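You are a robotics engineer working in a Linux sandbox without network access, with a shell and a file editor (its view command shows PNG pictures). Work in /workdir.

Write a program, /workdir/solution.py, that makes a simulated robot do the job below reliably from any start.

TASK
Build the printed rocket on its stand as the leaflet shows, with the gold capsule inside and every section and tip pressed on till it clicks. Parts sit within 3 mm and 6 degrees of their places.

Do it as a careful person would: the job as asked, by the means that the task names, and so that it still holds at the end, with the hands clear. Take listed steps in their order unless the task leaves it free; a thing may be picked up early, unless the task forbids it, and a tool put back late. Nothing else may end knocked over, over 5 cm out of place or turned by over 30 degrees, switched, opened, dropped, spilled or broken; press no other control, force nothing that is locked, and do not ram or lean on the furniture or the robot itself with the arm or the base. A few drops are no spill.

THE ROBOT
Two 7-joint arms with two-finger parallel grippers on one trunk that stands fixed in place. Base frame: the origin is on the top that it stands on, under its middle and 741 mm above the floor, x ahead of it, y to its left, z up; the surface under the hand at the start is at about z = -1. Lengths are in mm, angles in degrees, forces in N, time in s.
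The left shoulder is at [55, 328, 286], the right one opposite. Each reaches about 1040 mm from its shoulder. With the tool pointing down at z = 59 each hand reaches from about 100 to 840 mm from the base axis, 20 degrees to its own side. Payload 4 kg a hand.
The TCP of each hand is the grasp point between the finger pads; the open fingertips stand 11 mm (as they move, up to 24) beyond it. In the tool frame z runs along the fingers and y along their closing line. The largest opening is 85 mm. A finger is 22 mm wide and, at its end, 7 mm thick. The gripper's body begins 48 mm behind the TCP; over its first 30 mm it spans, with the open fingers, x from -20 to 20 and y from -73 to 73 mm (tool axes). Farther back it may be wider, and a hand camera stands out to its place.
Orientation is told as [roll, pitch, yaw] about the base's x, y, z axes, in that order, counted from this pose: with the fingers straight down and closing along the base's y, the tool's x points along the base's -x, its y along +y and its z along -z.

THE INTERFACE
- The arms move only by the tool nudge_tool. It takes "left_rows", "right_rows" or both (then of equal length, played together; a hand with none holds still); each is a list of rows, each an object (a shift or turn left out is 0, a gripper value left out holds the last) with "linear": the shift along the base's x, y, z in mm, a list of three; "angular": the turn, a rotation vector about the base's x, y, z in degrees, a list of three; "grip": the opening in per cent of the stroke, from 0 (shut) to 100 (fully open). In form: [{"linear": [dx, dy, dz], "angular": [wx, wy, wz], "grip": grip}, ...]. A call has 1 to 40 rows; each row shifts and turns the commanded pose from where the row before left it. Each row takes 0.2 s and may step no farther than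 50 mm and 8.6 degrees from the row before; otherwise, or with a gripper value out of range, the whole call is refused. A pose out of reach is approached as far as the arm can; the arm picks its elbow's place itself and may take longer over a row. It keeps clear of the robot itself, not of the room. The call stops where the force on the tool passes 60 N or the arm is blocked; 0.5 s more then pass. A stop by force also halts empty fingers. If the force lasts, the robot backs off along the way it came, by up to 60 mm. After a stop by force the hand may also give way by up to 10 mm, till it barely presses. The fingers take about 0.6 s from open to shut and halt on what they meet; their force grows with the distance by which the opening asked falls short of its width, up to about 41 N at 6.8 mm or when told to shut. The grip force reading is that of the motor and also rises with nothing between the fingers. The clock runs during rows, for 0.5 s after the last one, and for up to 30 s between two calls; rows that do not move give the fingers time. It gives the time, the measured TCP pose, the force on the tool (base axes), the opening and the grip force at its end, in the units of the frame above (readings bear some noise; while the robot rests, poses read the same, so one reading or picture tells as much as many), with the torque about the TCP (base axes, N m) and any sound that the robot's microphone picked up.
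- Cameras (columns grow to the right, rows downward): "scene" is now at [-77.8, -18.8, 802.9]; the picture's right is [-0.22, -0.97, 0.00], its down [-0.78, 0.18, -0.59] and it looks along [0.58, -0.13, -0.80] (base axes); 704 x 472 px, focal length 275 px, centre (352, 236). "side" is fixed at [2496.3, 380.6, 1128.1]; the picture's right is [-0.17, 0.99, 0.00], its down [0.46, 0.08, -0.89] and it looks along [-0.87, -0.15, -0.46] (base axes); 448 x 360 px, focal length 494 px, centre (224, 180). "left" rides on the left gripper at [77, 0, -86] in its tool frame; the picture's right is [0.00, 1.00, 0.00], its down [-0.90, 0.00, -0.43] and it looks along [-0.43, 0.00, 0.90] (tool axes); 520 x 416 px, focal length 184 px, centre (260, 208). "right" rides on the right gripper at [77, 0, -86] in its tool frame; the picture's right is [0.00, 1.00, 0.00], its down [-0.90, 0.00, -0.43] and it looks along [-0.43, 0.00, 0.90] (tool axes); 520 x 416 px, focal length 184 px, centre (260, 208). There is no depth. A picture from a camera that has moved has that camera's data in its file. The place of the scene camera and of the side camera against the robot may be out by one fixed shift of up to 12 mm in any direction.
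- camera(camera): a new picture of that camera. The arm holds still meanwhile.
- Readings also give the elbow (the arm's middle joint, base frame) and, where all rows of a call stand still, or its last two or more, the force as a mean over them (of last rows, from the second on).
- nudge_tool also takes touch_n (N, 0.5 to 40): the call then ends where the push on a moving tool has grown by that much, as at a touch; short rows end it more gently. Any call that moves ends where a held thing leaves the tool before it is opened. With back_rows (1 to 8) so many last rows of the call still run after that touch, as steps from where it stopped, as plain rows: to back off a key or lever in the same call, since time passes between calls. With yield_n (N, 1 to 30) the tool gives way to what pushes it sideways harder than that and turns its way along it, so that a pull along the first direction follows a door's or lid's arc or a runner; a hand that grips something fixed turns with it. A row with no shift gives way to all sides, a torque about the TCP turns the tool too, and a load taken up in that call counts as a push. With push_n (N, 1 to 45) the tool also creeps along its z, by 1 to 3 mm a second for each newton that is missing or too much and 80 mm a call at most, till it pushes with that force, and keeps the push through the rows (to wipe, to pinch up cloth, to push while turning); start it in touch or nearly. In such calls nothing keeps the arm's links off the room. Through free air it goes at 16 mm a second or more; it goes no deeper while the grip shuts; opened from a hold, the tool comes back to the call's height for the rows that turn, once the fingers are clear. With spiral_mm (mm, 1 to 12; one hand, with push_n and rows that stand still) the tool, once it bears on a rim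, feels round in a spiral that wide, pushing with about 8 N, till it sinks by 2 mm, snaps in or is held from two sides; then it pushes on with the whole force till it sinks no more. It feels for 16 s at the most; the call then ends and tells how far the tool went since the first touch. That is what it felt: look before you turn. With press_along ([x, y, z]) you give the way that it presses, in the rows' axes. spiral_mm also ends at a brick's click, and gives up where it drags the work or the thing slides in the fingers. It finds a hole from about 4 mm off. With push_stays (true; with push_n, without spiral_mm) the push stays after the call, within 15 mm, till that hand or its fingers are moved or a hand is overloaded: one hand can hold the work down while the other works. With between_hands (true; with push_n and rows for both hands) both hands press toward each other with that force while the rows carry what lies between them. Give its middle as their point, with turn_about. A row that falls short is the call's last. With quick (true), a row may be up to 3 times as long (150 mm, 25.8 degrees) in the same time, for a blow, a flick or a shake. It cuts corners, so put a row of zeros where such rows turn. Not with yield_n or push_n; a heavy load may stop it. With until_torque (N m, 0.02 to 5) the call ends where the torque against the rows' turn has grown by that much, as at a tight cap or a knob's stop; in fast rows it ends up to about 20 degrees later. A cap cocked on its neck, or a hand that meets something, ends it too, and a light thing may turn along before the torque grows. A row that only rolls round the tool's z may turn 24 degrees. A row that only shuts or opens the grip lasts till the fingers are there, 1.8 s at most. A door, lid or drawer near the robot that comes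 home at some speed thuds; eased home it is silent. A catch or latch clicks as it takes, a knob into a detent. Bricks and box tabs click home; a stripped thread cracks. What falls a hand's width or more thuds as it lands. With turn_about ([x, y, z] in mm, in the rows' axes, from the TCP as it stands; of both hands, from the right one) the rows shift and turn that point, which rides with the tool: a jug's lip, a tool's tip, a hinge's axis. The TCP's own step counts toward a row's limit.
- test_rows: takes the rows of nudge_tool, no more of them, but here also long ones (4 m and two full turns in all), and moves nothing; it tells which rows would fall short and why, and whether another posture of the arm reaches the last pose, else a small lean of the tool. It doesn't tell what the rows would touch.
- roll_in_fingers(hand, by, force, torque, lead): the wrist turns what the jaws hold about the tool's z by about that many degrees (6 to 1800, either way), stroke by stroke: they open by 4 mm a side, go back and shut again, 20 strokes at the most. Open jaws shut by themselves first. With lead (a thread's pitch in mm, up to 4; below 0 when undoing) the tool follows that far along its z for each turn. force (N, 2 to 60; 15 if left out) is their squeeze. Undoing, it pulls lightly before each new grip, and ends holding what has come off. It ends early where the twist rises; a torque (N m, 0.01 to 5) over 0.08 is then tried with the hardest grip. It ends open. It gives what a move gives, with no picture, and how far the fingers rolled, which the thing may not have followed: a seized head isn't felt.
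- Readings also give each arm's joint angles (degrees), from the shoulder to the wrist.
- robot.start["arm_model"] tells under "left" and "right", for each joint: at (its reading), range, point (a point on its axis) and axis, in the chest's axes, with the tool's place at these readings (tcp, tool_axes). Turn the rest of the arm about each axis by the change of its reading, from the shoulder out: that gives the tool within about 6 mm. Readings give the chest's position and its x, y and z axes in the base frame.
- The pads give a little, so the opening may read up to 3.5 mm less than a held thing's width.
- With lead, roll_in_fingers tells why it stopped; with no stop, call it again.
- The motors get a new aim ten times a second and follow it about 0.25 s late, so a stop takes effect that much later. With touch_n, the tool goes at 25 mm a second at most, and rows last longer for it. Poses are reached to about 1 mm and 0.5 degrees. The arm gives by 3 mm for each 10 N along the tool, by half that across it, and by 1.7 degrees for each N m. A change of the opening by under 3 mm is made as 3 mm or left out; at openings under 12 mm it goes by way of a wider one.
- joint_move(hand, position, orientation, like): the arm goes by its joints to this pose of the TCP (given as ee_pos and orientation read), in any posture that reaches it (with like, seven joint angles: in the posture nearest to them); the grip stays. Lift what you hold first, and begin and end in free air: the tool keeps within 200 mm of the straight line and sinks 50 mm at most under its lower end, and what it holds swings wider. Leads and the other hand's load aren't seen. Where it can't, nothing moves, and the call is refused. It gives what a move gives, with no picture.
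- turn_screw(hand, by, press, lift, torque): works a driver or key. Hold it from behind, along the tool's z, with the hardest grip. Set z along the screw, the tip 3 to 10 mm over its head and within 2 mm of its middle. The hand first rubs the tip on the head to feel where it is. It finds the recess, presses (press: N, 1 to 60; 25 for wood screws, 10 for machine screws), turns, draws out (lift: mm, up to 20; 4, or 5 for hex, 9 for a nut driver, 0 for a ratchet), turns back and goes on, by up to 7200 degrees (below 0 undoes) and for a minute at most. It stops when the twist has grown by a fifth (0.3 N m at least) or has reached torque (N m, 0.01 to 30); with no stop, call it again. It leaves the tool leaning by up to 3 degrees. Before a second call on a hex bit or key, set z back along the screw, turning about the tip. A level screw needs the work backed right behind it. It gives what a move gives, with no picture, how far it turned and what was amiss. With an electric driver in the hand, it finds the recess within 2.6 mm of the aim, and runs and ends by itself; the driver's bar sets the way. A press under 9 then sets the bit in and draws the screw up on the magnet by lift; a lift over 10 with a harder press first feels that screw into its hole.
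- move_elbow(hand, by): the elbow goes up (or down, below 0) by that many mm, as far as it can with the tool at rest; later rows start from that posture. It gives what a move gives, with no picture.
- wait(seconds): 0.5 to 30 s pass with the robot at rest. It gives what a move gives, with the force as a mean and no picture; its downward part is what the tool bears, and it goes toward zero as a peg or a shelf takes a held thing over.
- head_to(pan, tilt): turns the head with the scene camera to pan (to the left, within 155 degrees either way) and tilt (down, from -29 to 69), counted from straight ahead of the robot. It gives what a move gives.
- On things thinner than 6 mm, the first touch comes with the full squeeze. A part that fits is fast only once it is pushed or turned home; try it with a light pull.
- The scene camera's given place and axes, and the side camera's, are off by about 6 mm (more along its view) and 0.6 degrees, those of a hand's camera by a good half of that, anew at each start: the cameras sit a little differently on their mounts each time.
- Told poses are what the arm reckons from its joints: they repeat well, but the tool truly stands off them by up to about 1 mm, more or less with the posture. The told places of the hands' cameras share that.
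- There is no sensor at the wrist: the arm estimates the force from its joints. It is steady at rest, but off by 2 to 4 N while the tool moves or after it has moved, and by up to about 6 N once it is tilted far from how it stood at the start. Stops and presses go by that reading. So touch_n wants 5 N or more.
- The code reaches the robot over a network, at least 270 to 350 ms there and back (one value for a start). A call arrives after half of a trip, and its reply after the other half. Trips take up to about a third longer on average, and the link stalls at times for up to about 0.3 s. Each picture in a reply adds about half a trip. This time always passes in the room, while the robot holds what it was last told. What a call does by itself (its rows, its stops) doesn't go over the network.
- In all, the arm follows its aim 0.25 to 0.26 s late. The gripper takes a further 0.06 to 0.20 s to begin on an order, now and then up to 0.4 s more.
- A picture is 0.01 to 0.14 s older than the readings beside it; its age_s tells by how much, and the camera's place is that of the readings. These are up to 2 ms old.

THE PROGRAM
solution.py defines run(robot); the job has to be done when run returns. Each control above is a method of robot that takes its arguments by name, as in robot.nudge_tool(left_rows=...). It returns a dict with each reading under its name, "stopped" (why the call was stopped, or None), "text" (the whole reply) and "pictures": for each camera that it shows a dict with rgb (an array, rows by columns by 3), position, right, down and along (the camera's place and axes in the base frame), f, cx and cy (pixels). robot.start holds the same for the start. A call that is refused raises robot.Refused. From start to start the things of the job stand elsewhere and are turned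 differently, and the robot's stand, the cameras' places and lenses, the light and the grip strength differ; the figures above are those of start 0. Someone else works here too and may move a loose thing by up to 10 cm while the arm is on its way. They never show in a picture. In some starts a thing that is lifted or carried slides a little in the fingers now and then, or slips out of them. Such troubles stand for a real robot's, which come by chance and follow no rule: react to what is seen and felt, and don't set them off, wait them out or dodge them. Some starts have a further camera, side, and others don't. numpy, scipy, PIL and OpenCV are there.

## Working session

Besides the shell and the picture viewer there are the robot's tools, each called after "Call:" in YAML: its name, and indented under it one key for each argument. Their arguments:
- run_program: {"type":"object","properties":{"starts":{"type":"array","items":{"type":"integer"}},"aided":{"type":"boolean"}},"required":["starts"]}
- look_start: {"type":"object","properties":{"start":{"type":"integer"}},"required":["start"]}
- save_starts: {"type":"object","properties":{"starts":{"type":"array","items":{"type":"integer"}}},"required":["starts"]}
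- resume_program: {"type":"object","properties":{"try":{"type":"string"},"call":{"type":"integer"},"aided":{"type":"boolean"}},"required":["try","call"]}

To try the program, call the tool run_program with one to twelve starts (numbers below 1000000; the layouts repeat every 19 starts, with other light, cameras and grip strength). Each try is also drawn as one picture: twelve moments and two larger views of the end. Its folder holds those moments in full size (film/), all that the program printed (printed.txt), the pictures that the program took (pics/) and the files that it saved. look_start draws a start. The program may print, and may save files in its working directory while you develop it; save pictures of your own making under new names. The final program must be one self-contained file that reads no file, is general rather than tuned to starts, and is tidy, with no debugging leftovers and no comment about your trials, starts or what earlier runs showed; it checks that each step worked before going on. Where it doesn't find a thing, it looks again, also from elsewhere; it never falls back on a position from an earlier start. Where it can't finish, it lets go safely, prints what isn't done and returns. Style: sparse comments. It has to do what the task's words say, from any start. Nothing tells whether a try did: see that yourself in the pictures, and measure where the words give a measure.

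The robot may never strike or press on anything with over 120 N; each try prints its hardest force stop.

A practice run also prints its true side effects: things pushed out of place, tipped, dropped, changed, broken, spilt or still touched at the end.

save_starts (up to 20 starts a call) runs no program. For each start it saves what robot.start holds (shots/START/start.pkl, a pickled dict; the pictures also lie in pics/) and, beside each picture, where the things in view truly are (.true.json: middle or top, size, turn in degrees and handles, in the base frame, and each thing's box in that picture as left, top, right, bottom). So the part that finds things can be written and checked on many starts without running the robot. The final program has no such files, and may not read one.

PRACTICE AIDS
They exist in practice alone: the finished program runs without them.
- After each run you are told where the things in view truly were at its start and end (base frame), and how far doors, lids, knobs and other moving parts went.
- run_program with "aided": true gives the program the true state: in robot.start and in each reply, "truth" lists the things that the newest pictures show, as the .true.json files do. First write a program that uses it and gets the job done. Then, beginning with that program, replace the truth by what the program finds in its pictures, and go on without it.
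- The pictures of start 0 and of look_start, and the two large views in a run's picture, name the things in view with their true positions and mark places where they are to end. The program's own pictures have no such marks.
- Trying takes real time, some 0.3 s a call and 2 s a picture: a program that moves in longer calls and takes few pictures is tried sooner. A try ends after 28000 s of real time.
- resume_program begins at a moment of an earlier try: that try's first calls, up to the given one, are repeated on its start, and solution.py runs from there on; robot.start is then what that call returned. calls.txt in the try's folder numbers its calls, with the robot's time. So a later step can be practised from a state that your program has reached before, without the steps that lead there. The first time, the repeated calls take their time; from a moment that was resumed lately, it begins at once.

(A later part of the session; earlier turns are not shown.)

```bash
cd /workdir; for s in 1 3 5; do echo "=========== $s"; grep -v -E "confirm -> True|sight_rocket|check_held -> False| pick -> True" runs/021_start$s/trace.txt | cut -c1-130; done | head -330
```

```text
=========== 1
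[17] calibrate 
[26]  survey -> scale 1.081 floor -1.2
   stand [622.6 -12.1  -1.2] yaw 2.6 tilt 0.0 q0.58
   nose [901.   50.2  23.1] yaw -37.3 tilt 92.0 q0.71
   fin [ 419.5 -157.2    3.3] yaw 27.7 tilt 0.0 q0.70
   fin [ 402.4 -124.4    3.3] yaw 27.6 tilt 0.0 q0.63
   fin [ 436.4 -190.4    3.3] yaw 28.3 tilt 0.0 q0.74
   fin [384.9 -91.3   3.2] yaw 26.8 tilt 0.0 q0.68
   tank [754.4  16.   -1.3] yaw -0.0 tilt 0.0 q0.78
   booster [873.6 -51.9  -1.2] yaw -0.0 tilt 0.0 q0.85
   booster [952.9 -14.2  -1.2] yaw -0.0 tilt 0.0 q0.87
   tip [ 303.9 -178.6   15.3] yaw -64.4 tilt 114.0 q0.74
   tip [246.  -79.4  15.3] yaw -89.7 tilt 114.0 q0.65
   band [ 683.  -198.3   -1.2] yaw -0.0 tilt 0.0 q0.67
   capsule [571.7  95.2  -1.2] yaw -0.0 tilt 0.0 q0.66
   collar [280.7  -1.8  -1.1] yaw -0.0 tilt 0.0 q0.63
   tail [495.6  27.9  -1. ] yaw 80.8 tilt 0.0 q0.72
   cabin [ 591.8 -122.4   -1.2] yaw 0.0 tilt 0.0 q0.71 cpu 19
[26] add =========== tail
[26] pick tail [495.6  27.9  -1. ] yaw 80.8 tilt 0.0 q0.72 right cost 8 lean 0/0 w 47.6
[32]  lower -> short -0.2 off [0.  0.4] at [495.9  27.7  52.4] F [-1.7  1.8  1.8] op 60.1 t 89  
[41]  lower -> short -0.5 off [-0.3 -0.2] at [622.8 -12.7  87.2] F [-2.5  2.6  0.3] op 47.2 t 102  
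[42]  lower -> short 2.6 off [-0.1 -0.3] at [623.  -12.8  76.6] F [-1.6  0.9  1.2] op 47.2 t 105  stopped in row 7 (right hand): t
[45]  verify -> [ 0. -0. -0.] 0.83
[45] add =========== fin
[45] pick fin [ 419.5 -157.2    3.3] yaw 27.7 tilt 0.0 q0.70 right cost 38 lean 8/7 w 4.3
[52]  lower -> short -0.1 off [-0.3  0.1] at [ 444.1 -144.2   45.4] F [1.5 3.  1. ] op 20.0 t 124  
[61] TRUTH held err [ 0.7 -0.3  1.3] tilt 0/0 fin
[62]  lower -> short -0.2 off [-0.1 -0.2] at [624.9 -54.3 114.5] F [-0.2  1.2 -0.9] op 4.4 t 142  
[63]  lower -> short 3.3 off [-0.4 -0.2] at [624.6 -54.3  72. ] F [-0.9  1.1  1.2] op 4.4 t 147  stopped in row 20 (right hand): t
[66]  verify -> [0.2 0.1 0.7] 0.86
[66] add =========== fin
[66] pick fin [ 402.4 -124.4    3.3] yaw 27.6 tilt 0.0 q0.63 right cost 44 lean 0/0 w 4.3
[73]  lower -> short 0.2 off [0.  0.2] at [ 423.8 -113.6   44.3] F [-1.3  3.  -0.1] op 20.0 t 162  
[76] TRUTH held err [-1.3 -0.5  0.8] tilt 0/0 fin
[82] TRUTH held err [ 0.7 -0.9  1.2] tilt 0/0 fin
[83]  lower -> short -0.6 off [-0.1 -0.4] at [620.8  26.5 113.2] F [-0.3  0.3 -2.3] op 4.4 t 177  
[84]  lower -> short 3.0 off [-0.  -0.4] at [620.9  26.5  70.8] F [0.3 2.  0.6] op 4.4 t 182  stopped in row 20 (right hand): the 
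[87]  verify -> [-0.1  0.   0.6] 0.79
[87] add =========== fin
[87] pick fin [ 436.4 -190.4    3.3] yaw 28.3 tilt 0.0 q0.74 right cost 35 lean 8/7 w 4.3
[94]  lower -> short 0.1 off [-0.2 -0.2] at [ 459.6 -178.7   45.6] F [-2.4  0.6  0.3] op 20.0 t 197  
[103] TRUTH held err [1.1 1.2 0.6] tilt 0/0 fin
[104]  lower -> short 0.1 off [0.1 0.3] at [581.9 -13.6 115.5] F [-1.1  1.4 -1.2] op 4.4 t 216  
[105]  lower -> short 2.8 off [ 0.3 -0. ] at [582.1 -13.9  72.1] F [1.  2.2 3.2] op 4.4 t 220  
[109]  verify -> [-0.1  0.2  0.4] 0.82
[109] add =========== fin
[109] pick fin [384.9 -91.3   3.2] yaw 26.8 tilt 0.0 q0.68 right cost 34 lean 7/7 w 4.3
[115]  lower -> short -0.4 off [ 0.1 -0.2] at [408.7 -79.4  44.9] F [-2.5  0.6  1.4] op 20.0 t 235  
[124]  lower -> short -0.7 off [0.1 0. ] at [662.7 -10.5 114.2] F [0.2 0.8 2.7] op 4.4 t 250  
[125]  lower -> short 2.8 off [0.4 0. ] at [663.  -10.5  71.7] F [-0.6  1.3  4.5] op 4.4 t 254  
[129]  verify -> [-0.1  0.2  0.8] 0.84
[129] add =========== collar
[129] pick collar [280.7  -1.8  -1.1] yaw -0.0 tilt 0.0 q0.63 right cost 14 lean 0/0 w 47.6
[135]  lower -> short -0.6 off [-0.3 -0.2] at [281.   -2.5  22. ] F [0.  1.9 0.6] op 60.1 t 271  
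[144]  lower -> short 0.3 off [ 0.  -0.2] at [622.3 -12.6 105.2] F [0.6 2.4 0.4] op 47.2 t 286  
[145]  lower -> short 3.8 off [0.5 0.4] at [622.8 -12.  101.5] F [-2.1  2.2  2.1] op 47.2 t 287  stopped in row 4 (right hand): th
[149] HEARD snap [-3.4, 1.8, 15.7]
[150]  push -> 20 at [622.8 -12.4 100.4] F [-1.3  2.1  0.7] op 47.2 t 296  
[153]  verify -> [-0.1  0.   0.2] 0.61
[153] add =========== booster
[153] pick booster [873.6 -51.9  -1.2] yaw -0.0 tilt 0.0 q0.85 right cost 67 lean 30/30 w 23.8
[159]  lower -> short -0.5 off [ 0.1 -0. ] at [869.2 -53.5  76. ] F [ 0.   0.6 -1.9] op 35.6 t 310  
[164]  check_held -> True [-36.    0.   71.5] ax [ 28.7   0.2 -49.6] score 0.58/0.46
[165] TRUTH held err [ 0.   1.1 -2.4] tilt 0/0 booster
[167] TRUTH held err [-0.1  0.9 -2.4] tilt 0/1 booster
[169] TRUTH held err [-0.2  1.  -3. ] tilt 0/1 booster
[170]  lower -> short -0.3 off [-0.2  0.2] at [646.4  16.5 115.4] F [-0.6  1.   1.6] op 23.7 t 330  
[171]  lower -> short 0.4 off [ 0.2 -0.3] at [646.8  16.  100.4] F [-0.8  0.   1.8] op 23.7 t 332  
[174]  verify -> [ 0.3 -0.1  2.8] 0.68
[174] add =========== booster
[174] stage 
[174] pick booster [952.9 -14.2  -1.2] yaw -0.0 tilt 0.0 q0.87 right cost 103 lean 45/45 w 23.8
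[180]  lower -> short 0.2 off [-0.1 -0.5] at [942.7 -17.8  64.9] F [0.9 4.5 0.2] op 36.0 t 348  
[183] TRUTH held err [ 0.6  0.9 -1.1] tilt 1/0 booster
[183] set_down 
[187] TRUTH held err [-1.1 -0.1 -1.1] tilt 0/1 booster
[188]  lower -> short 2.6 off [ 0.7 -0.1] at [186.5 104.9  64.6] F [-0.4  0.7  0.5] op 23.1 t 369  stopped in row 9 (right hand): 
[190] add =========== booster
[190] pick booster [175.  105.   -1.2] yaw -0.0 tilt 0.0 q0.00 right cost 20 lean 7/7 w 23.8
[196]  lower -> short -0.4 off [-0.  -0.3] at [177.  105.8  75. ] F [-0.7  1.6  0.9] op 36.0 t 382  
[206]  lower -> short -0.3 off [0.2 0. ] at [593.5 -44.7 112.1] F [ 0.9  2.1 -0.1] op 23.7 t 401  
[207]  lower -> short 2.6 off [0.4 0.2] at [593.7 -44.5  99.2] F [-2.3  1.   4.5] op 23.7 t 404  
[211]  verify -> [ 0.  -0.1 -0.1] 0.76
[211] add =========== tip
[211] pick tip [246.  -79.4  15.3] yaw -89.7 tilt 114.0 q0.65 right cost 192 lean 56/60 w 23.8
[218]  lower -> short -0.1 off [ 0.  -0.1] at [251.9 -57.8  29. ] F [-1.9  2.9 -0.8] op 41.2 t 426  
[228]  lower -> short 2.3 off [1.1 0. ] at [602.5 -64.1 111.2] F [-0.3 -0.2  4.8] op 23.7 t 444  
[231]  push -> 7 at [602.  -64.7 111. ] F [0.2 0.2 1. ] op 23.7 t 448  
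[234]  verify -> [0.3 0.1 7. ] 0.87
[234] press 
[240]  lower -> short 2.3 off [0.5 0.3] at [595.1 -42.8 145.2] F [-1.8  0.8  3.6] op 8.8 t 465  
[245] HEARD snap [-1.7, 1.8, 22.8]
[246]  push -> 50 at [595.4 -42.7 141.2] F [-2.   0.5  4.3] op 2.9 t 475  
[247] add =========== tip
[247] pick tip [ 303.9 -178.6   15.3] yaw -64.4 tilt 114.0 q0.74 right cost 164 lean 59/55 w 23.8
[256]  lower -> short 0.4 off [0.  0.4] at [ 293.3 -154.9   23.6] F [-3.   0.5 -1.5] op 35.6 t 495  
[266]  lower -> short 2.9 off [1.  0.8] at [634.1  13.1 118. ] F [-1.5  1.2  3.4] op 23.1 t 518  
[269]  push -> 7 at [633.5  12.7 117.3] F [-0.8 -0.5 -0.1] op 23.1 t 522  
[272]  verify -> [ 0.3 -0.4  6.3] 0.79
[272] press 
[278]  lower -> short 3.8 off [0.1 0.2] at [647.5  18.2 145.1] F [-2.2  2.5  1.9] op 8.1 t 542  stopped in row 7 (right hand): the
[282] HEARD snap [-0.2, 2.9, 13.3]
[283]  push -> 50 at [646.5  17.2 138.2] F [-0.3  2.3 -0.2] op 8.8 t 551  
[284] add =========== tank
[284] search 
[292] pick tank [754.4  15.4  -1.2] yaw 0.0 tilt 0.0 q0.69 right cost 30 lean 15/15 w 47.6
[298]  lower -> short 0.3 off [-0.2  0.4] at [751.4  13.9  37.3] F [-1.8  0.6  0.2] op 59.1 t 585  
[308]  lower -> short -0.4 off [-0.2  0.2] at [619.3 -13.9 134. ] F [-0.5  1.4  0.6] op 47.6 t 600  
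[309]  lower -> short 3.5 off [0.4 0.2] at [619.9 -13.9 130.8] F [-1.3  1.1  4.1] op 47.6 t 602  
[314]  push -> 20 at [619.7 -13.8 130.9] F [-1.   3.4  0.3] op 47.6 t 611  
[317]  verify -> [-0.4 -0.   0.7] 0.59
[317] press 
[322]  lower -> short 5.7 off [0.5 0.1] at [622.4 -11.9 164.1] F [-2.5  1.1  1.5] op 0.0 t 625  stopped in row 8 (right hand): the
[327] HEARD snap [-2.7, 1.3, 27.5]
[328]  push -> 50 at [622.3 -12.4 162.9] F [-2.   1.2  2. ] op 0.0 t 636  
[329] add =========== band
[329] pick band [ 683.  -198.3   -1.2] yaw -0.0 tilt 0.0 q0.67 right cost 12 lean 0/0 w 47.6
[336]  lower -> short -0.0 off [-0.5  0.2] at [ 682.2 -198.5   22.4] F [-2.1  0.8  0. ] op 59.5 t 647  
[346]  lower -> short -0.8 off [-0.   0.1] at [621.8 -12.1 157.5] F [-1.7  2.6  1.4] op 47.2 t 662  
[347]  lower -> short 3.9 off [0.5 0. ] at [622.3 -12.2 155. ] F [-3.5  0.1  6.3] op 47.2 t 663  
[352]  push -> 20 at [622.2 -12.3 155.1] F [-0.6  1.5 -0.6] op 47.2 t 672  
[355]  verify -> [0.2 0.5 2.1] 0.65
[355] press 
[360]  lower -> short 4.9 off [0.2 0.2] at [622.9 -11.5 178.4] F [-0.4  1.9  2. ] op 0.0 t 684  stopped in row 8 (right hand): the
[364] HEARD snap [-2.9, -2.1, 21.6]
[365]  push -> 50 at [623.  -12.1 177.2] F [-1.5 -1.2  1.3] op 0.0 t 693  
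[366] add =========== cabin
[366] search 
[369] pick cabin [ 591.  -122.8   -1.2] yaw 0.0 tilt 0.0 q0.63 right cost 17 lean 7/7 w 47.6
[375]  lower -> short -0.4 off [0.  0.8] at [ 590.7 -123.    25.8] F [-1.7  0.6  1.3] op 59.1 t 709  
[385]  lower -> short -0.7 off [-0.4 -0. ] at [621.5 -12.6 175. ] F [-3.5  1.9  0.2] op 47.2 t 724  
[386]  lower -> short 4.3 off [0.4 0.3] at [622.3 -12.3 172.8] F [-4.   1.2  6. ] op 47.2 t 725  
[391]  push -> 20 at [622.  -12.5 172.9] F [-1.6  0.6 -0.2] op 47.2 t 734  
[394]  verify -> [0.3 0.6 2.8] 0.61
[394] press 
[399]  lower -> short 4.2 off [0.  0.2] at [622.9 -11.6 206.5] F [-3.2  1.3  5.7] op 0.0 t 747  
[404] HEARD snap [-2.8, 0.4, 29.4]
[405]  push -> 50 at [622.9 -12.  205.6] F [-1.6  1.3  1.4] op 0.0 t 758  
[406] add =========== capsule
[406] pick capsule [571.7  95.2  -1.2] yaw -0.0 tilt 0.0 q0.66 right cost 15 lean 0/0 w 15.5
[413]  lower -> short -0.0 off [ 0.  -0.3] at [571.8  94.3  34.4] F [-3.5  0.4  1.5] op 27.9 t 769  
[423]  lower -> short -0.4 off [0.1 0.2] at [622.7 -12.1 212. ] F [-1.   1.7  0.7] op 15.6 t 783  
[424]  lower -> short 3.1 off [0.3 0.5] at [622.9 -11.8 208.3] F [-2.6  1.2  5.4] op 15.6 t 785  
[428]  verify -> [0.2 0.2 0.8] 0.75
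[428] add =========== nose
[428] pick nose [901.5  49.3  23.1] yaw -37.6 tilt 92.0 q0.78 left cost 127 lean 39/52 w 47.6
[431] calibrate 
[451]  lower -> short -0.8 off [-0.3  0.7] at [883.1  65.2  30.7] F [-2.2 -0.4  0.8] op 59.1 t 854  
[454] PRINT   [454] refused joint_move: it found no way there; nothing moved
[462]  lower -> short -0.6 off [-0.2  0. ] at [618.2 -17.9 200. ] F [-1.9  0.   2.6] op 47.6 t 876  
[463]  lower -> short 5.3 off [-0.2 -0.3] at [618.2 -18.2 198.8] F [-1.   0.7  3. ] op 47.6 t 878  stopped in row 4 (left hand): t
[468]  push -> 20 at [618.6 -19.2 198.8] F [-2.7  2.3  4.7] op 47.6 t 886  
[471]  verify -> [ 0.5 -0.1  2.9] 0.83
[471] press 
[477]  lower -> short 1.1 off [-0.  -0.4] at [622.4  -7.8 248.4] F [-2.3  0.   1.3] op 16.4 t 903  
[482] HEARD snap [-2.3, 2.6, 27.4]
[483]  push -> 50 at [622.7  -8.8 249.1] F [-1.2  0.7  2.9] op 14.0 t 915  stopped in row 5 (left hand): the held thing left 
[484] cpu 66
=========== 3
[17] calibrate 
[28]  survey -> scale 0.981 floor -8.6
   stand [ 495.8 -110.3   -8.6] yaw 30.6 tilt 0.0 q0.59
   nose [779.4 233.4  13.3] yaw 93.5 tilt 92.0 q0.77
   fin [312.4 -83.2  -4.6] yaw -1.9 tilt 0.0 q0.72
   fin [315.8  33.1  -4.6] yaw 4.3 tilt 0.0 q0.47
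   fin [314.7  -4.9  -4.6] yaw 2.3 tilt 0.0 q0.48
   fin [313.7 -41.8  -8.6] yaw -1.0 tilt 0.0 q0.43
   tank [637.9   1.8  -8.7] yaw -0.0 tilt 0.0 q0.76
   booster [713.1 -76.3  -8.6] yaw -0.0 tilt 0.0 q0.84
   booster [891.1  -0.4  -8.5] yaw 0.0 tilt 0.0 q0.86
   tip [213.4 -89.2   6.3] yaw -52.7 tilt 114.0 q0.60
   tip [ 397.1 -269.1    6.3] yaw -91.9 tilt 114.0 q0.49
   band [558.3  24.9  -8.7] yaw -0.0 tilt 0.0 q0.79
   capsule [ 763.1 -124.9   -8.6] yaw -0.0 tilt 0.0 q0.57
   collar [257.7  77.2  -8.6] yaw -0.0 tilt 0.0 q0.62
   tail [108.5 -35.7  -8.7] yaw 78.9 tilt 0.0 q0.74
   cabin [738.2  58.3  -8.6] yaw -0.0 tilt 0.0 q0.74 cpu 21
[28] add =========== tail
[28] pick tail [108.5 -35.7  -8.7] yaw 78.9 tilt 0.0 q0.74 right cost 51 lean 22/23 w 43.2
[34]  lower -> short -0.3 off [-0.1 -0.4] at [112.7 -34.7  40.9] F [-1.2  0.   0.6] op 55.2 t 90  
[43]  lower -> short -0.5 off [0.2 0.3] at [ 499.3 -113.    72.1] F [-0.9 -1.   1. ] op 42.9 t 105  
[44]  lower -> short 2.6 off [0.3 0.3] at [ 499.4 -113.    63. ] F [-1.3 -0.3  6. ] op 42.9 t 107  
[48]  verify -> [-0.   0.1  0.3] 0.81
[48] add =========== fin
[48] pick fin [312.4 -83.2  -4.6] yaw -1.9 tilt 0.0 q0.72 right cost 28 lean 7/7 w 3.9
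[54]  lower -> short 0.1 off [ 0.1 -0.3] at [338.6 -84.2  36.4] F [-0.4  0.2  0.6] op 20.3 t 122  
[63]  lower -> short -0.1 off [-0.2 -0.2] at [ 515.5 -144.2   98.8] F [-1.4 -0.8  1. ] op 4.0 t 136  
[64]  lower -> short 2.4 off [-0.2  0.5] at [ 515.5 -143.5   59.6] F [-0.5  0.1  2. ] op 4.0 t 140  stopped in row 18 (right hand)
[67]  verify -> [-0.1  0.  -0.8] 0.92
[67] add =========== fin
[67] pick fin [315.8  33.1  -4.6] yaw 4.3 tilt 0.0 q0.47 right cost 29 lean 8/7 w 3.9
[73]  lower -> short -0.2 off [ 0.3 -0. ] at [342.3  34.8  36.2] F [-0.2  0.9  0.1] op 20.0 t 154  
[83]  lower -> short 0.1 off [0.  0.2] at [ 462.2 -129.6   99. ] F [-1.4  0.2  1.7] op 4.0 t 174  
[84]  lower -> short 2.4 off [0.4 0.2] at [ 462.6 -129.6   59.6] F [-1.2  0.7  2.1] op 4.0 t 178  stopped in row 18 (right hand): 
[87]  verify -> [ 0.1  0.  -0.9] 0.92
[87] add =========== fin
[87] pick fin [314.7  -4.9  -4.6] yaw 2.3 tilt 0.0 q0.48 right cost 29 lean 0/0 w 3.9
[93]  lower -> short 0.4 off [ 0.3 -0. ] at [342.1  -4.4  37.1] F [-2.   0.   0.7] op 20.0 t 193  
[96] TRUTH held err [-3.5 -0.5 -0.4] tilt 0/0 fin
[99] TRUTH held err [-3.1 -2.1 -0.2] tilt 0/0 fin
[101] TRUTH held err [-2.6 -2.3  0.2] tilt 0/0 fin
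[102]  lower -> short 4.0 off [ 0.2 -0. ] at [527.3 -91.2 103.3] F [-1.1 -1.1  2.6] op 4.0 t 207  stopped in row 5 (right hand): t
[105] TRUTH held err [-3.1 -2.2  0.5] tilt 0/0 fin
[106]  lower -> short 3.9 off [0.8 0.2] at [527.8 -90.8 103.1] F [-1.3 -0.7  2. ] op 4.0 t 212  stopped in row 5 (right hand): the
[109] TRUTH held err [-3.4 -2.1 -0. ] tilt 0/0 fin
[110]  lower -> short 4.1 off [ 0.7 -0.2] at [528.3 -90.7 103.4] F [-1.4 -0.2  2.4] op 4.0 t 218  stopped in row 5 (right hand): t
[113] TRUTH held err [-2.7 -2.1  0.1] tilt 0/0 fin
[114]  lower -> short 3.8 off [0.5 0.5] at [526.3 -91.1 103.1] F [-1.3 -0.6  2.4] op 4.0 t 223  stopped in row 5 (right hand): the
[117] TRUTH held err [-3.4 -2.   0.4] tilt 0/0 fin
[118]  lower -> short 3.9 off [0.  0.1] at [526.2 -90.1 103.3] F [-0.8 -0.3  2.3] op 4.0 t 229  stopped in row 5 (right hand): the
[121] TRUTH held err [-2.9 -2.2  0.2] tilt 0/0 fin
[122]  lower -> short 4.0 off [0.5 0.2] at [527.7 -91.7 103.3] F [-2.  -0.1  1.3] op 4.0 t 234  stopped in row 5 (right hand): the
[125] TRUTH held err [-3.5 -2.  -0.2] tilt 0/0 fin
[126]  lower -> short 4.0 off [0.9 0.2] at [529.5 -90.1 103.4] F [-1.   0.4  1.9] op 4.0 t 240  stopped in row 5 (right hand): the
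[129] TRUTH held err [-3.2 -2.  -0.2] tilt 0/0 fin
[130]  lower -> short 4.0 off [0.5 0.9] at [525.7 -91.3 103.2] F [-1.5  0.   3.4] op 4.0 t 245  stopped in row 5 (right hand): the
[131] PRINT fin: the fin does not go in
[131] recover 
[132] set_down 
[135] TRUTH held err [-1.6 -2.9 -0.4] tilt 0/0 fin
[136]  lower -> short 2.8 off [0.3 0. ] at [145.2  60.3  32.8] F [-1.4 -1.3  1.6] op 4.0 t 256  stopped in row 9 (right hand): the
[138] add =========== fin
[138] pick fin [313.6 -44.5  -4.5] yaw -1.8 tilt 0.0 q0.66 right cost 27 lean 0/0 w 3.9
[143]  confirm -> False fin [324.7 -45.2  -4.5] yaw 6.2 tilt 0.0 q0.81
[144]  pick -> False at [340.2 -42.4 104.7] F [-0.6 -0.1  0.7] op 20.0 t 269  
[144] add =========== fin
[144] pick fin [133.6  40.2  -8.6] yaw 60.0 tilt 0.0 q0.00 right cost 26 lean 0/0 w 3.9
[150]  lower -> short -0.2 off [-0.3 -0.6] at [146.9  63.1  32.4] F [-0.5  0.2  0.5] op 20.0 t 278  
[159]  lower -> short -0.0 off [0.2 0.2] at [526.7 -91.2  98.9] F [-1.3  0.8  0.6] op 4.0 t 292  
[160]  lower -> short 2.7 off [0.1 0.1] at [526.6 -91.3  59.9] F [ 0.3 -0.8  5.6] op 4.0 t 297  
[164]  verify -> [0.4 0.  1.1] 0.86
[164] add =========== fin
[164] pick fin [324.7 -45.2  -4.5] yaw 6.2 tilt 0.0 q0.81 right cost 28 lean 0/0 w 3.9
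[170]  lower -> short 0.1 off [0.  0.4] at [347.6 -42.4  36.9] F [-0.1 -0.9  0.6] op 20.0 t 313  
[173] TRUTH held err [-3.9 -0.3  0. ] tilt 0/0 fin
[177] TRUTH held err [ 2.9 -3.5  0.3] tilt 0/0 fin
[179] TRUTH held err [ 2.6 -3.7  0.6] tilt 0/0 fin
[180]  lower -> short 4.6 off [ 0.1 -0.1] at [477.3 -79.1 103.4] F [-0.7 -0.9  0.5] op 4.0 t 332  stopped in row 5 (right hand): t
[183] TRUTH held err [ 2.3 -3.3  1.2] tilt 0/0 fin
[184]  lower -> short 4.9 off [0.2 0.4] at [477.3 -78.6 103.6] F [-0.7 -0.8  0.7] op 4.0 t 338  stopped in row 5 (right hand): the
[187] TRUTH held err [ 2.4 -3.   1.3] tilt 0/0 fin
[188]  lower -> short 4.8 off [0.8 0.6] at [477.4 -77.6 103.5] F [-1.4 -0.3  0.4] op 4.0 t 343  stopped in row 4 (right hand): the
[191] TRUTH held err [ 2.  -3.2  0.8] tilt 0/0 fin
[192]  lower -> short 4.6 off [-0.1 -0.6] at [477.5 -80.4 103.5] F [-0.3  0.1  1. ] op 4.0 t 348  stopped in row 5 (right hand): t
[195] TRUTH held err [ 2.2 -3.6  0.4] tilt 0/0 fin
[196]  lower -> short 4.9 off [0.1 0.3] at [476.4 -79.4 103.7] F [0.4 1.3 0.5] op 4.0 t 354  stopped in row 5 (right hand): the fo
[199] TRUTH held err [ 2.3 -3.4  1.1] tilt 0/0 fin
[200]  lower -> short 4.7 off [0.7 0.2] at [478.7 -78.5 103.4] F [-0.2  1.3  1. ] op 4.0 t 359  stopped in row 5 (right hand): the
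[203] TRUTH held err [ 2.6 -3.3  1. ] tilt 0/0 fin
[204]  lower -> short 4.7 off [0.5 0.2] at [476.6 -77.3 103.5] F [-1.3  1.2  1.3] op 4.0 t 364  stopped in row 5 (right hand): the
[207] TRUTH held err [ 2.2 -3.5  1. ] tilt 0/0 fin
[208]  lower -> short -0.2 off [ 0.4 -0.6] at [478.7 -81.5  98.6] F [-0.2 -1.2  0.5] op 4.0 t 370  
[209]  lower -> short 3.1 off [ 0.3 -0.5] at [478.6 -81.4  60.2] F [ 0.3 -1.2  1.8] op 4.0 t 374  stopped in row 18 (right hand): 
[212]  verify -> [ 0.2 -0.   3.9] 0.79
[212] add =========== collar
[212] pick collar [257.7  77.2  -8.6] yaw -0.0 tilt 0.0 q0.62 right cost 21 lean 0/0 w 43.2
[221]  lower -> short 0.2 off [ 0.1 -0.3] at [258.4  76.5  16.2] F [-0.6 -1.2 -0.2] op 55.2 t 400  
[230]  lower -> short -0.1 off [0.  0.2] at [ 495.7 -110.2   90.3] F [-1.1  0.4  0.9] op 42.9 t 415  
[231]  lower -> short 4.1 off [0.4 0.3] at [ 496.1 -110.1   88.1] F [-1.5  0.2  1.6] op 42.9 t 416  stopped in row 4 (right hand):
[236]  push -> 20 at [ 495.8 -110.2   88.1] F [-1.9  0.4  1.9] op 42.9 t 425  
[239]  verify -> [0.3 0.4 1.5] 0.61
[239] press 
[244]  lower -> short 4.3 off [-0.3 -0.3] at [ 495.5 -110.3  107.7] F [-0.7  0.   1.8] op 0.0 t 438  stopped in row 8 (right hand)
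[248] HEARD snap [-1.8, -1.0, 21.8]
[249]  push -> 50 at [ 495.3 -111.   106.6] F [-0.9  0.8  1.6] op 0.0 t 447  
[250] add =========== booster
[250] pick booster [891.1  -0.4  -8.5] yaw 0.0 tilt 0.0 q0.86 right cost 84 lean 37/38 w 21.6
[257]  lower -> short -0.3 off [ 0.4 -0.3] at [882.8  -3.3  62.9] F [-1.1 -0.8  1.2] op 33.9 t 464  
[261] PRINT   [261] refused joint_move: it found no way there; nothing moved
[261] PRINT   [261] refused joint_move: it found no way there; nothing moved
[269]  lower -> short -0.3 off [ 0.  -0.1] at [ 484.  -153.9   96.3] F [-0.3 -2.8  0.1] op 21.6 t 488  
[270]  lower -> short 2.4 off [ 0. -0.] at [ 484.  -153.8   84.8] F [-2.3 -2.2  5. ] op 21.6 t 490  
[274]  verify -> [ 0.2 -0.2  5.2] 0.72
[274] add =========== booster
[274] search 
[277] pick booster [712.6 -76.9  -8.6] yaw -0.0 tilt 0.0 q0.89 right cost 19 lean 8/8 w 21.6
[283]  lower -> short 0.0 off [ 0.1 -0.4] at [710.5 -76.9  63.4] F [ 0.4 -0.8  0.8] op 33.3 t 512  
[293]  lower -> short -0.2 off [-0.  -0.1] at [505.8 -71.9  97.3] F [-1.7 -0.1  0.9] op 21.1 t 532  
[294]  lower -> short 1.8 off [-0.3 -0. ] at [505.5 -71.8  85.1] F [-2.2 -0.9  5.3] op 21.1 t 534  
[298]  verify -> [ 0.  -0.6  0.5] 0.67
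[298] add =========== tip
[298] pick tip [213.4 -89.2   6.3] yaw -52.7 tilt 114.0 q0.60 right cost 185 lean 56/60 w 21.6
[305]  lower -> short 0.3 off [-0.5  0.3] at [204.6 -67.5  21.2] F [-1.8  0.   3.3] op 38.7 t 551  
[315]  lower -> short 1.8 off [ 0.3 -0. ] at [ 499.  -167.5   92.7] F [-3.4 -1.9  4.1] op 20.8 t 570  
[318]  push -> 7 at [ 498.8 -167.7   92.4] F [-3.  -1.5  1.3] op 20.8 t 575  
[321]  verify -> [0.  0.2 5.3] 0.88
[321] press 
[327]  lower -> short 2.6 off [ 0.7 -0.1] at [ 487.7 -147.2  125.1] F [-0.7  0.8  2.1] op 7.2 t 591  stopped in row 8 (right hand)
[331] HEARD snap [-2.0, -1.0, 19.4]
[332]  push -> 50 at [ 488.2 -147.2  119.9] F [-0.5 -0.6  2.8] op 7.7 t 600  
[333] add =========== tip
[333] pick tip [ 397.1 -269.1    6.3] yaw -91.9 tilt 114.0 q0.49 right cost 170 lean 54/60 w 21.6
[340]  lower -> short -0.2 off [0.2 0.5] at [ 397.8 -242.6   16.6] F [-1.3  1.2  3.6] op 33.9 t 614  
[350]  lower -> short 2.7 off [0.2 0.2] at [494.8 -56.1  99.2] F [-1.   0.4  3.6] op 20.8 t 636  stopped in row 5 (right hand): th
[353]  push -> 7 at [495.1 -56.2  99.1] F [-1.4  0.6  3.9] op 20.8 t 640  
[356]  verify -> [-0.2 -0.1  6.4] 0.71
[356] press 
[362]  lower -> short 2.4 off [0.4 0.6] at [505.9 -73.3 125.6] F [-1.8 -0.9  4.8] op 7.7 t 657  
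[367] HEARD snap [0.3, 0.1, 24.4]
[368]  push -> 50 at [506.5 -73.3 119.4] F [-0.5  0.2  3.4] op 8.0 t 667  
[369] add =========== tank
[369] pick tank [637.9   1.8  -8.7] yaw -0.0 tilt 0.0 q0.76 right cost 7 lean 0/0 w 43.2
[375]  lower -> short -0.5 off [-0.3  0.3] at [637.4   1.3  28. ] F [0.3 0.  0.8] op 55.2 t 678  
[384]  lower -> short 0.0 off [ 0.2 -0.3] at [ 495.9 -110.4  115.2] F [-1.1 -0.6  0.1] op 42.9 t 695  
[385]  lower -> short 4.4 off [ 0.3 -0.3] at [ 496.  -110.4  113.2] F [-1.7  0.5  1.3] op 42.9 t 696  stopped in row 4 (right hand
[390]  push -> 20 at [ 496.4 -110.5  113.1] F [-2.3  0.2  3.4] op 42.9 t 705  
[393]  verify -> [0.1 0.1 1. ] 0.70
[393] press 
[398]  lower -> short 4.9 off [-0.   0.3] at [ 496.2 -110.   143. ] F [-0.8  0.4  2.8] op 0.0 t 718  stopped in row 6 (right hand)
[403] HEARD snap [-3.7, -0.9, 28.6]
[404]  push -> 50 at [ 496.  -110.   141.9] F [-1.   0.4  1.7] op 0.0 t 728  
[405] add =========== band
[405] pick band [558.3  24.9  -8.7] yaw -0.0 tilt 0.0 q0.79 right cost 13 lean 0/0 w 43.2
[411]  lower -> short -0.3 off [-0.1 -0.3] at [558.2  24.3  15.6] F [-0.5 -0.3  1.3] op 54.7 t 739  
[420]  lower -> short -0.6 off [0.1 0.2] at [ 495.8 -110.4  137.9] F [-1.5  0.4 -0.6] op 42.9 t 753  
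[421]  lower -> short 4.6 off [0.4 0.5] at [ 496.1 -110.1  136.7] F [-1.2 -0.2  1.5] op 42.9 t 754  stopped in row 4 (right hand):
[426]  push -> 20 at [ 496.3 -110.   136.7] F [-1.3  0.8  1.4] op 42.9 t 763  
[429]  verify -> [0.2 0.4 1.4] 0.71
[429] press 
[434]  lower -> short 4.8 off [-0.1 -0.4] at [ 496.3 -110.1  156. ] F [-1.3  1.3  1.7] op 0.0 t 775  stopped in row 8 (right hand)
[439] HEARD snap [-2.6, -1.0, 28.2]
[440]  push -> 50 at [ 496.2 -110.2  154.8] F [-1.7  0.8  2. ] op 0.0 t 786  
[441] add =========== cabin
[441] pick cabin [737.6  58.2  -8.6] yaw -0.0 tilt 0.0 q0.76 right cost 29 lean 15/15 w 43.2
[447]  lower -> short -0.7 off [-0.4  0. ] at [734.7  56.   17.8] F [-1.1  0.8  1. ] op 55.2 t 798  
[456]  lower -> short -0.5 off [0.3 0.4] at [ 493.8 -110.8  152.9] F [-1.1 -0.7  1.1] op 42.9 t 815  
[457]  lower -> short 4.9 off [0.7 0.3] at [ 494.2 -110.9  152. ] F [-1.1 -1.5  1.6] op 42.9 t 816  stopped in row 4 (right hand):
[462]  push -> 20 at [ 494.4 -111.1  152. ] F [-1.  -1.6  1.7] op 42.9 t 825  
```

```bash
cd /workdir; grep -E "confirm|pick " runs/021_start3/trace.txt | cut -c1-130 | head -34; tail -32 runs/021_start3/trace.txt | cut -c1-150; cat dev/lg.py dev/pv.py dev/ov.py dev/env.py dev/rec.py dev/ed.py
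```

```text
[28] pick tail [108.5 -35.7  -8.7] yaw 78.9 tilt 0.0 q0.74 right cost 51 lean 22/23 w 43.2
[31]  confirm -> True tail [108.7 -35.4  -8.7] yaw 80.5 tilt 0.0 q0.72
[33]  confirm -> True tail [108.7 -35.2  -8.7] yaw 80.5 tilt 0.0 q0.70
[37]  pick -> True at [112.5 -34.8 161.2] F [-0.1  0.4  0.1] op 42.9 t 96  
[48] pick fin [312.4 -83.2  -4.6] yaw -1.9 tilt 0.0 q0.72 right cost 28 lean 7/7 w 3.9
[51]  confirm -> True fin [312.5 -83.2  -4.6] yaw -2.1 tilt 0.0 q0.86
[53]  confirm -> True fin [312.2 -83.1  -4.6] yaw -1.8 tilt 0.0 q0.83
[57]  pick -> True at [338.5 -84.2 120.5] F [-1.2 -0.4  0.9] op 4.0 t 126  
[67] pick fin [315.8  33.1  -4.6] yaw 4.3 tilt 0.0 q0.47 right cost 29 lean 8/7 w 3.9
[70]  confirm -> True fin [315.8  32.9  -4.6] yaw 4.3 tilt 0.0 q0.57
[72]  confirm -> True fin [315.9  32.9  -4.6] yaw 4.2 tilt 0.0 q0.60
[76]  pick -> True at [342.6  34.5 121.3] F [-0.3  0.3  0.1] op 4.0 t 158  
[87] pick fin [314.7  -4.9  -4.6] yaw 2.3 tilt 0.0 q0.48 right cost 29 lean 0/0 w 3.9
[90]  confirm -> True fin [319.4  -7.   -4.6] yaw 6.3 tilt 0.0 q0.76
[92]  confirm -> True fin [319.1  -6.8  -4.6] yaw 6.1 tilt 0.0 q0.84
[96]  pick -> True at [341.7  -4.3 122.1] F [-1.1  0.  -0.1] op 4.0 t 197  
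[138] pick fin [313.6 -44.5  -4.5] yaw -1.8 tilt 0.0 q0.66 right cost 27 lean 0/0 w 3.9
[141]  confirm -> True fin [317.3 -45.   -4.5] yaw 5.7 tilt 0.0 q0.41
[143]  confirm -> False fin [324.7 -45.2  -4.5] yaw 6.2 tilt 0.0 q0.81
[144]  pick -> False at [340.2 -42.4 104.7] F [-0.6 -0.1  0.7] op 20.0 t 269  
[144] pick fin [133.6  40.2  -8.6] yaw 60.0 tilt 0.0 q0.00 right cost 26 lean 0/0 w 3.9
[147]  confirm -> True fin [135.6  43.9  -8.6] yaw 59.9 tilt 0.0 q0.85
[149]  confirm -> True fin [135.7  44.1  -8.7] yaw 59.8 tilt 0.0 q0.86
[153]  pick -> True at [147.3  63.5 121.1] F [-1.7  0.9 -0.4] op 4.0 t 282  
[164] pick fin [324.7 -45.2  -4.5] yaw 6.2 tilt 0.0 q0.81 right cost 28 lean 0/0 w 3.9
[167]  confirm -> True fin [324.7 -45.4  -4.5] yaw 6.6 tilt 0.0 q0.76
[169]  confirm -> True fin [324.9 -45.3  -4.5] yaw 6.4 tilt 0.0 q0.82
[173]  pick -> True at [347.4 -42.7 121.9] F [0.7 1.  1.2] op 4.0 t 317  
[212] pick collar [257.7  77.2  -8.6] yaw -0.0 tilt 0.0 q0.62 right cost 21 lean 0/0 w 43.2
[218]  confirm -> True collar [258.3  77.2  -8.6] yaw -0.0 tilt 0.0 q0.68
[220]  confirm -> True collar [258.3  76.8  -8.6] yaw -0.0 tilt 0.0 q0.72
[224]  pick -> True at [258.3  76.5 104.5] F [-1.1  0.3  1.1] op 42.9 t 405  
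[250] pick booster [891.1  -0.4  -8.5] yaw 0.0 tilt 0.0 q0.86 right cost 84 lean 37/38 w 21.6
[254]  confirm -> True booster [890.2  -1.4  -8.5] yaw 0.0 tilt 0.0 q0.64
[482]  confirm -> True capsule [ 763.2 -125.4   -8.6] yaw 0.0 tilt 0.0 q0.62
[483]  lower -> short -0.5 off [-0.4  0. ] at [ 765.1 -124.8   26.6] F [-1.3  0.3  1.1] op 25.9 t 862  
[485]  check_held -> False [-6.7  0.1 35. ] ax [  7.4   0.  -56.8] score 0.65/0.65
[486]  pick -> True at [ 765.  -124.6  115. ] F [-1.7  0.2 -0.5] op 14.1 t 866  
[488]  check_held -> False [-6.7  0.1 35. ] ax [  7.5   0.  -56.8] score 0.76/0.76
[488]  sight_rocket -> 0.79 drift [-0.  -0.   0.3] stand [ 496.7 -109.8] 30.7 own [-0.1  0. ] -0.0
[490]  check_held -> False [-6.7  0.1 35. ] ax [  7.5   0.  -56.8] score 0.71/0.71
[490]  sight_rocket -> 0.79 drift [0.  0.  0.3] stand [ 496.5 -110. ] 30.7 own [-0.   0.1] 0.0
[492]  lower -> short 0.1 off [ 0.1 -0.1] at [ 498.3 -108.9  187.5] F [-2.3  1.2  0.7] op 14.1 t 877  
[493]  lower -> short 3.5 off [0.2 0.1] at [ 498.4 -108.7  184.6] F [-2.3  1.2  6.6] op 14.1 t 879  
[497]  sight_rocket -> 0.77 drift [-0.  -0.   0.1] stand [ 496.7 -109.8] 30.9 own [-0.1  0. ] -0.0
[497]  verify -> [-0.2  0.1  1.1] 0.77
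[497] add =========== nose
[497] pick nose [779.4 233.4  13.3] yaw 93.5 tilt 92.0 q0.77 right cost 180 lean 43/60 w 43.2
[501]  confirm -> True nose [779.5 232.1  13.3] yaw 93.5 tilt 92.0 q0.79
[503]  confirm -> True nose [779.3 231.7  13.2] yaw 93.6 tilt 92.0 q0.75
[504]  lower -> short -0.6 off [0.1 0.4] at [769.9 214.8  30.3] F [-1.5 -1.8  0.3] op 65.3 t 899  
[506]  check_held -> False [-2.8  0.3 26.6] ax [ 49.7   0.1 -28.6] score 0.72/0.72
[507] TRUTH held err [ 0.3 -2.4  0.9] tilt 92/92 nose cone
[507]  pick -> True at [769.6 215.2 119.3] F [-1.3 -1.2  0.7] op 42.4 t 904  
[512]  check_held -> False [-3.   0.2 26.4] ax [ 49.7   0.1 -28.5] score 0.67/0.67
[512]  sight_rocket -> 0.74 drift [ 0.  -0.1  0.1] stand [ 496.7 -109.4] 30.9 own [ 0.  -0.1] 0.0
[513] TRUTH held err [0.5 1.2 1.4] tilt 0/1 nose cone
[514]  check_held -> False [-3.   0.2 26.5] ax [ 49.7   0.1 -28.6] score 0.68/0.68
[514]  sight_rocket -> 0.73 drift [-0. -0.  0.] stand [ 496.7 -109.3] 30.6 own [-0.1  0. ] -0.0
[516]  lower -> short 0.4 off [-0.2 -0.5] at [485.6 -91.1 168.3] F [-1.5 -0.2  3.4] op 42.4 t 922  
[517]  lower -> short 6.1 off [0.4 0.1] at [486.2 -90.5 167.7] F [-1.4  0.2  4.8] op 42.4 t 924  stopped in row 3 (right hand): the force on the to
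[521] HEARD snap [-1.8, 1.9, 16.6]
[522]  push -> 20 at [485.8 -90.  166.1] F [-1.8  0.7  6.1] op 42.4 t 932  
[525]  sight_rocket -> 0.76 drift [0.  0.1 0. ] stand [ 496.6 -109.6] 30.5 own [-0.2 -0.1] -0.0
[525]  verify -> [-0.   0.1  1.6] 0.80
[525] cpu 68
# lg.py RUN a b : calls a..b
import sys,glob,pickle,numpy as np
np.set_printoptions(precision=1,suppress=True)
run=glob.glob(f'/workdir/runs/{sys.argv[1]}*')[0];a,b=map(int,sys.argv[2:4])
with open(run+'/log.pkl','rb') as f:
    while True:
        try: e=pickle.load(f)
        except EOFError: break
        if e[3]>b: break
        if e[3]<a: continue
        k=dict(e[1]);h=k.pop('camera',None) or k.pop('hand',None) or ('left' if 'left_rows' in k else 'right');rows=k.pop(h+'_rows',None);r=e[2]
        d=f"{len(rows)}r {np.sum([x.get('linear',(0,0,0)) for x in rows],0)} g{rows[0].get('grip','')} "+' '.join(f'{x}={np.round(y,2)}' for x,y in k.items()) if rows else e[0]+(' '+str(np.array(k['like']).round()) if 'like' in k else '')
        if isinstance(r,str): print(e[3],d,r);continue
        if e[0]=='camera': print(e[3],'camera');continue
        print(e[3],h[0],d,'->',r[h+'_ee_pos'],'F',r.get(h+'_mean force',r[h+'_contact_force']),'op',r[h+'_opening'],r.get('heard') or '',(r['stopped'] or '').replace('stopped in ','').replace('the force on the tool','F')[:int(sys.argv[4]) if len(sys.argv)>4 else 140])
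# pv.py RUN n1 n2 ... [u v r zoom] : montage of camera calls
import sys,glob,pickle,cv2,numpy as np
from mont import grid,crop
run=glob.glob(f'/workdir/runs/{sys.argv[1]}*')[0];a=sys.argv[2:];c=None
if '-' in a: i=a.index('-');c=[float(x) for x in a[i+1:]];a=a[:i]
want=[int(x) for x in a];ims={}
with open(run+'/log.pkl','rb') as f:
    while len(ims)<len(want):
        try: e=pickle.load(f)
        except EOFError: break
        if e[3] in want:
            P=e[2].get('pictures',{});h=e[1].get('camera') or e[1].get('hand') or ('left' if 'left_rows' in e[1] else 'right')
            if h in P:
                im=cv2.imdecode(P[h]['rgb'],1)
                if c: im=crop(im,c[0],c[1],int(c[2]),c[3]).copy()
                cv2.putText(im,str(e[3]),(3,14),0,.5,(0,255,255),1);ims[e[3]]=im
            else: print(e[3],e[0],'no picture')
ims=list(ims.values());grid(ims,max(1,min(len(ims),1300//ims[0].shape[1])))
# ov.py RUN n1 n2 ... [- u v r zoom] : overlays
exec(open('/workdir/dev/env.py').read())
import sys
def state(run,n):
    run=glob.glob(f'/workdir/runs/{run}*')[0]
    st=[e for e in read_log(run+'/states.pkl') if e[0]==n][-1]
    with open(run+'/log.pkl','rb') as f:
        e0=e=pickle.load(f)
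        while e[3]!=n: e=pickle.load(f)
    _,mounts,scale,floor,G,leaf,racks,hand,tool,drift,op=st
    rig=Rig(Stub(_unpack(e0[2])));S=Scene(mounts,[a.shoulder for a in rig.arms.values()]);S.scale,S.floor=scale,floor
    for g in G: setattr(S,g,[Body(*b) for b in G[g]])
    S.leaflet=[Body(LEAFLET,T) for T in leaf];S.racks=[Body(RACK,T) for T in racks]
    v=View(hand,_unpack(e[2])['pictures'][hand],tool,op);v.drift=drift;v.held=S.held
    return S,v
def overlay(S,v,c,bodies=None,label=''):
    z=c[3];im=crop(v.rgb,c[0],c[1],int(c[2]),z,int(c[4]) if len(c)>4 else None).copy();o=np.array([int(c[0])-c[2],int(c[1])-(c[4] if len(c)>4 else c[2])])
    for b in S.loose+S.built+S.held if bodies is None else bodies:
        e=S.visible_edges(v,b,[*S.bodies(),*v.held,Body(gripper(v.opening),np.eye(4),v.hand)])
        for p in v.pixels(apply(S.to_camera(v,b),e[0])): cv2.circle(im,np.int32((p-o+.5)*z),1 if z>3 else 0,(0,255,0) if b.hand else (0,255,255),-1)
    cv2.putText(im,label,(3,14),0,.5,(0,255,255),1);return im
if __name__=='__main__':
    a=sys.argv[2:];c=[260,208,260,1.2,208]
    if '-' in a: i=a.index('-');c=[float(x) for x in a[i+1:]];a=a[:i]
    ims=[overlay(*state(sys.argv[1],int(n)),c,label=n) for n in a];grid(ims,max(1,min(len(ims),1300//ims[0].shape[1])))
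import glob
for _f in sorted(glob.glob('/workdir/dev/src/*.py'))+['/workdir/dev/rec.py']: exec(compile(open(_f).read(),_f,'exec'))
from mont import grid,crop
from truth import load,things
NAME={'rocket stand':'stand','tail section':'tail','booster tip':'tip','tank section':'tank','cabin section':'cabin','nose cone':'nose'}
def true_bodies(n,flip=180):
    T=things(n%19);st=[t for t in T if t['name']=='rocket stand'][0];s=st['size'][0]/124;z0=st['foot_top_z'][0];B=[]
    for t in T:
        k=NAME.get(t['name'],t['name']);R=rot(Z,t['yaw']+(flip if t['tilt']>45 else 0))@rot(Y,t['tilt'])
        B.append(Body(k,pose(np.array(t['centre'])-R@SHAPES[k].middle*s,R)))
    return B,s,z0
def show(b): return f'{b.kind} {b.p} yaw {heading(b.T[:3,0]):.1f} tilt {angle_between(b.axis,Z):.1f} score {b.score:.2f}'
class Stub:
    def __init__(s,start): s.start=start
def log_views(path):
    L=read_log(path);rig=Rig(Stub(_unpack(L[0][2])));V=[rig.view(h,rig.last['pictures'][h]) for h in HANDS]
    for e in L[1:]:
        if isinstance(e[2],str): continue
        if e[0]=='camera': V.append(rig.view(e[1]['camera'],_unpack(e[2])['pictures'][e[1]['camera']]));V[-1].n=e[3]
        else: rig.last=e[2]
    return rig,V
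PAL={'wood':(190,170,140),'white':(255,255,255),'dark':(60,60,90),'red':(255,0,0),'gold':(150,110,0),'orange':(255,120,0),'yellow':(255,255,0),'green':(0,200,0),'blue':(0,0,255)}
def classes(v):
    im=np.zeros_like(v.rgb)
    for k,c in PAL.items(): im[v.colours[k]]=c
    return im
def patch(S,v,centre,bodies=(),r=24,z=5,others=None,img=None):
    uv=S.project(v,centre)
    if (uv<0).any() or (uv>v.size).any(): return None
    im=crop(v.rgb if img is None else img,uv[0],uv[1],r,z).copy();o=np.array([int(uv[0])-r,int(uv[1])-r])
    for b in bodies:
        e=S.visible_edges(v,b,[*(S.bodies() if others is None else others),*v.held,Body(gripper(v.opening),np.eye(4),v.hand)])
        for p in v.pixels(apply(S.to_camera(v,b),e[0])): cv2.circle(im,np.int32((p-o+.5)*z),1 if z>4 else 0,(0,255,255),-1)
    return im
def compare(S,found,B,s):
    out=[]
    for b in found:
        t=min((t for t in B if t.kind==b.kind),key=lambda t:norm(apply(t.T,t.shape.middle*s)-S.middle(b)));d=norm(apply(t.T,t.shape.middle*s)-S.middle(b))
        a=abs(angle_between(b.axis,Z)-angle_between(t.axis,Z));per={'stand':180,'tail':90,'fin':360}.get(b.kind)
        if per: a=max(a,abs(wrap(heading(b.T[:3,0])-heading(t.T[:3,0]),per)))
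        b.bad=d>4 or a>8;t.hit=getattr(t,'hit',0) or d<15
        out.append('%s %.2f'%(b.kind[:3],b.quality)+(' !!%.0fmm/%.0f'%(d,a) if b.bad else ''))
    return ' '.join(out)+' MISSING '*any(not getattr(t,'hit',0) for t in B)+' '.join(t.kind for t in B if not getattr(t,'hit',0))
def states(run,want=None):
    run=glob.glob(f'/workdir/runs/{run}*')[0];ST={e[0]:e for e in read_log(run+'/states.pkl')}
    with open(run+'/log.pkl','rb') as f:
        e0=pickle.load(f);rig=Rig(Stub(_unpack(e0[2])));S0=Scene({},[a.shoulder for a in rig.arms.values()])
        while True:
            try: e=pickle.load(f)
            except EOFError: return
            if e[3] not in ST or (want and not want(ST[e[3]])): continue
            n,mounts,scale,floor,G,leaf,racks,hand,tool,drift,op=ST[e[3]]
            S=__import__('copy').copy(S0);S.mounts,S.scale,S.floor=mounts,scale,floor
            for g in G: setattr(S,g,[Body(*b) for b in G[g]])
            S.leaflet=[Body(LEAFLET,T) for T in leaf];S.racks=[Body(RACK,T) for T in racks]
            v=View(hand,_unpack(e[2])['pictures'][hand],tool,op);v.drift=drift;v.held=S.held;v.truth=e[2].get('truth');yield n,S,v

# ---- dev recorder
import pickle, os, time
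np.set_printoptions(precision=1,suppress=True,linewidth=170)
def _pack(r):
    r=dict(r)
    if 'pictures' in r: r['pictures']={k:{**p,'rgb':cv2.imencode('.png',p['rgb'])[1]} for k,p in r['pictures'].items() if k in HANDS or 'arm_model' in r or len(r['pictures'])==1}
    return r
def _unpack(r):
    r=dict(r)
    if 'pictures' in r: r['pictures']={k:{**p,'rgb':cv2.imdecode(p['rgb'],1)} for k,p in r['pictures'].items()}
    return r
def read_log(path):
    out=[]
    with open(path,'rb') as f:
        while True:
            try: out.append(pickle.load(f))
            except EOFError: return out
class EndOfLog(BaseException): pass
class Rec:
    class Refused(Exception): pass
    def __init__(s,robot,log=None,upto=None,save='log.pkl'):
        s.robot=robot;s.old=read_log(log) if log else [];s.f=open(save,'wb') if save else None;s.n=0;s.truth=None
        if upto is not None:
            k=[i for i,e in enumerate(s.old) if e[3]==upto][0];s.old=s.old[:k+1]
        e=s.old.pop(0) if s.old else ('start',{},_pack(robot.start),0)
        s.start=_unpack(e[2]);s.put(e)
    def put(s,e):
        if s.f: pickle.dump(e,s.f);s.f.flush()
    def __getattr__(s,name):
        def call(**k):
            if s.old:
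                e=s.old.pop(0)
                if e[0]!=name: raise EndOfLog(f'diverged at {e[3]}: {name} vs {e[0]}')
            elif s.robot is None: raise EndOfLog('end')
            else:
                try: e=(name,k,_pack(getattr(s.robot,name)(**k)),s.n+1)
                except s.robot.Refused as x: e=(name,k,str(x),s.n)
            s.n=e[3];s.put(e)
            if name=='camera': s.truth=e[2].get('truth')
            if isinstance(e[2],str): print(f'  [{s.n}] refused {name}: {e[2]}');raise s.Refused(e[2])
            return _unpack(e[2])
        return call
import re
def sub(f,a,b,count=1):
    p='/workdir/dev/'+(f if f.endswith('.py') else 'src/'+[x for x in __import__('os').listdir('/workdir/dev/src') if x.startswith(f)][0]);s=open(p).read()
    assert s.count(a)==count,(s.count(a),a[:70]);open(p,'w').write(s.replace(a,b))
def fn(f,name,new):
    """replace the def called name (method or function) by new text ('' deletes)"""
    p='/workdir/dev/src/'+[x for x in __import__('os').listdir('/workdir/dev/src') if x.startswith(f)][0];L=open(p).read().split('\n')
    hits=[i for i,l in enumerate(L) if re.match(r'\s{0,4}def '+name+r'\(',l)];assert len(hits)==1,(name,hits);i=hits[0];ind=len(L[i])-len(L[i].lstrip())
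    j=i+1
    while j<len(L) and (not L[j].strip() or len(L[j])-len(L[j].lstrip())>ind): j+=1
    k=j
    while not L[k-1].strip(): k-=1
    L[i:k if new else j]=new.strip('\n').split('\n') if new else []
    open(p,'w').write('\n'.join(L))
```

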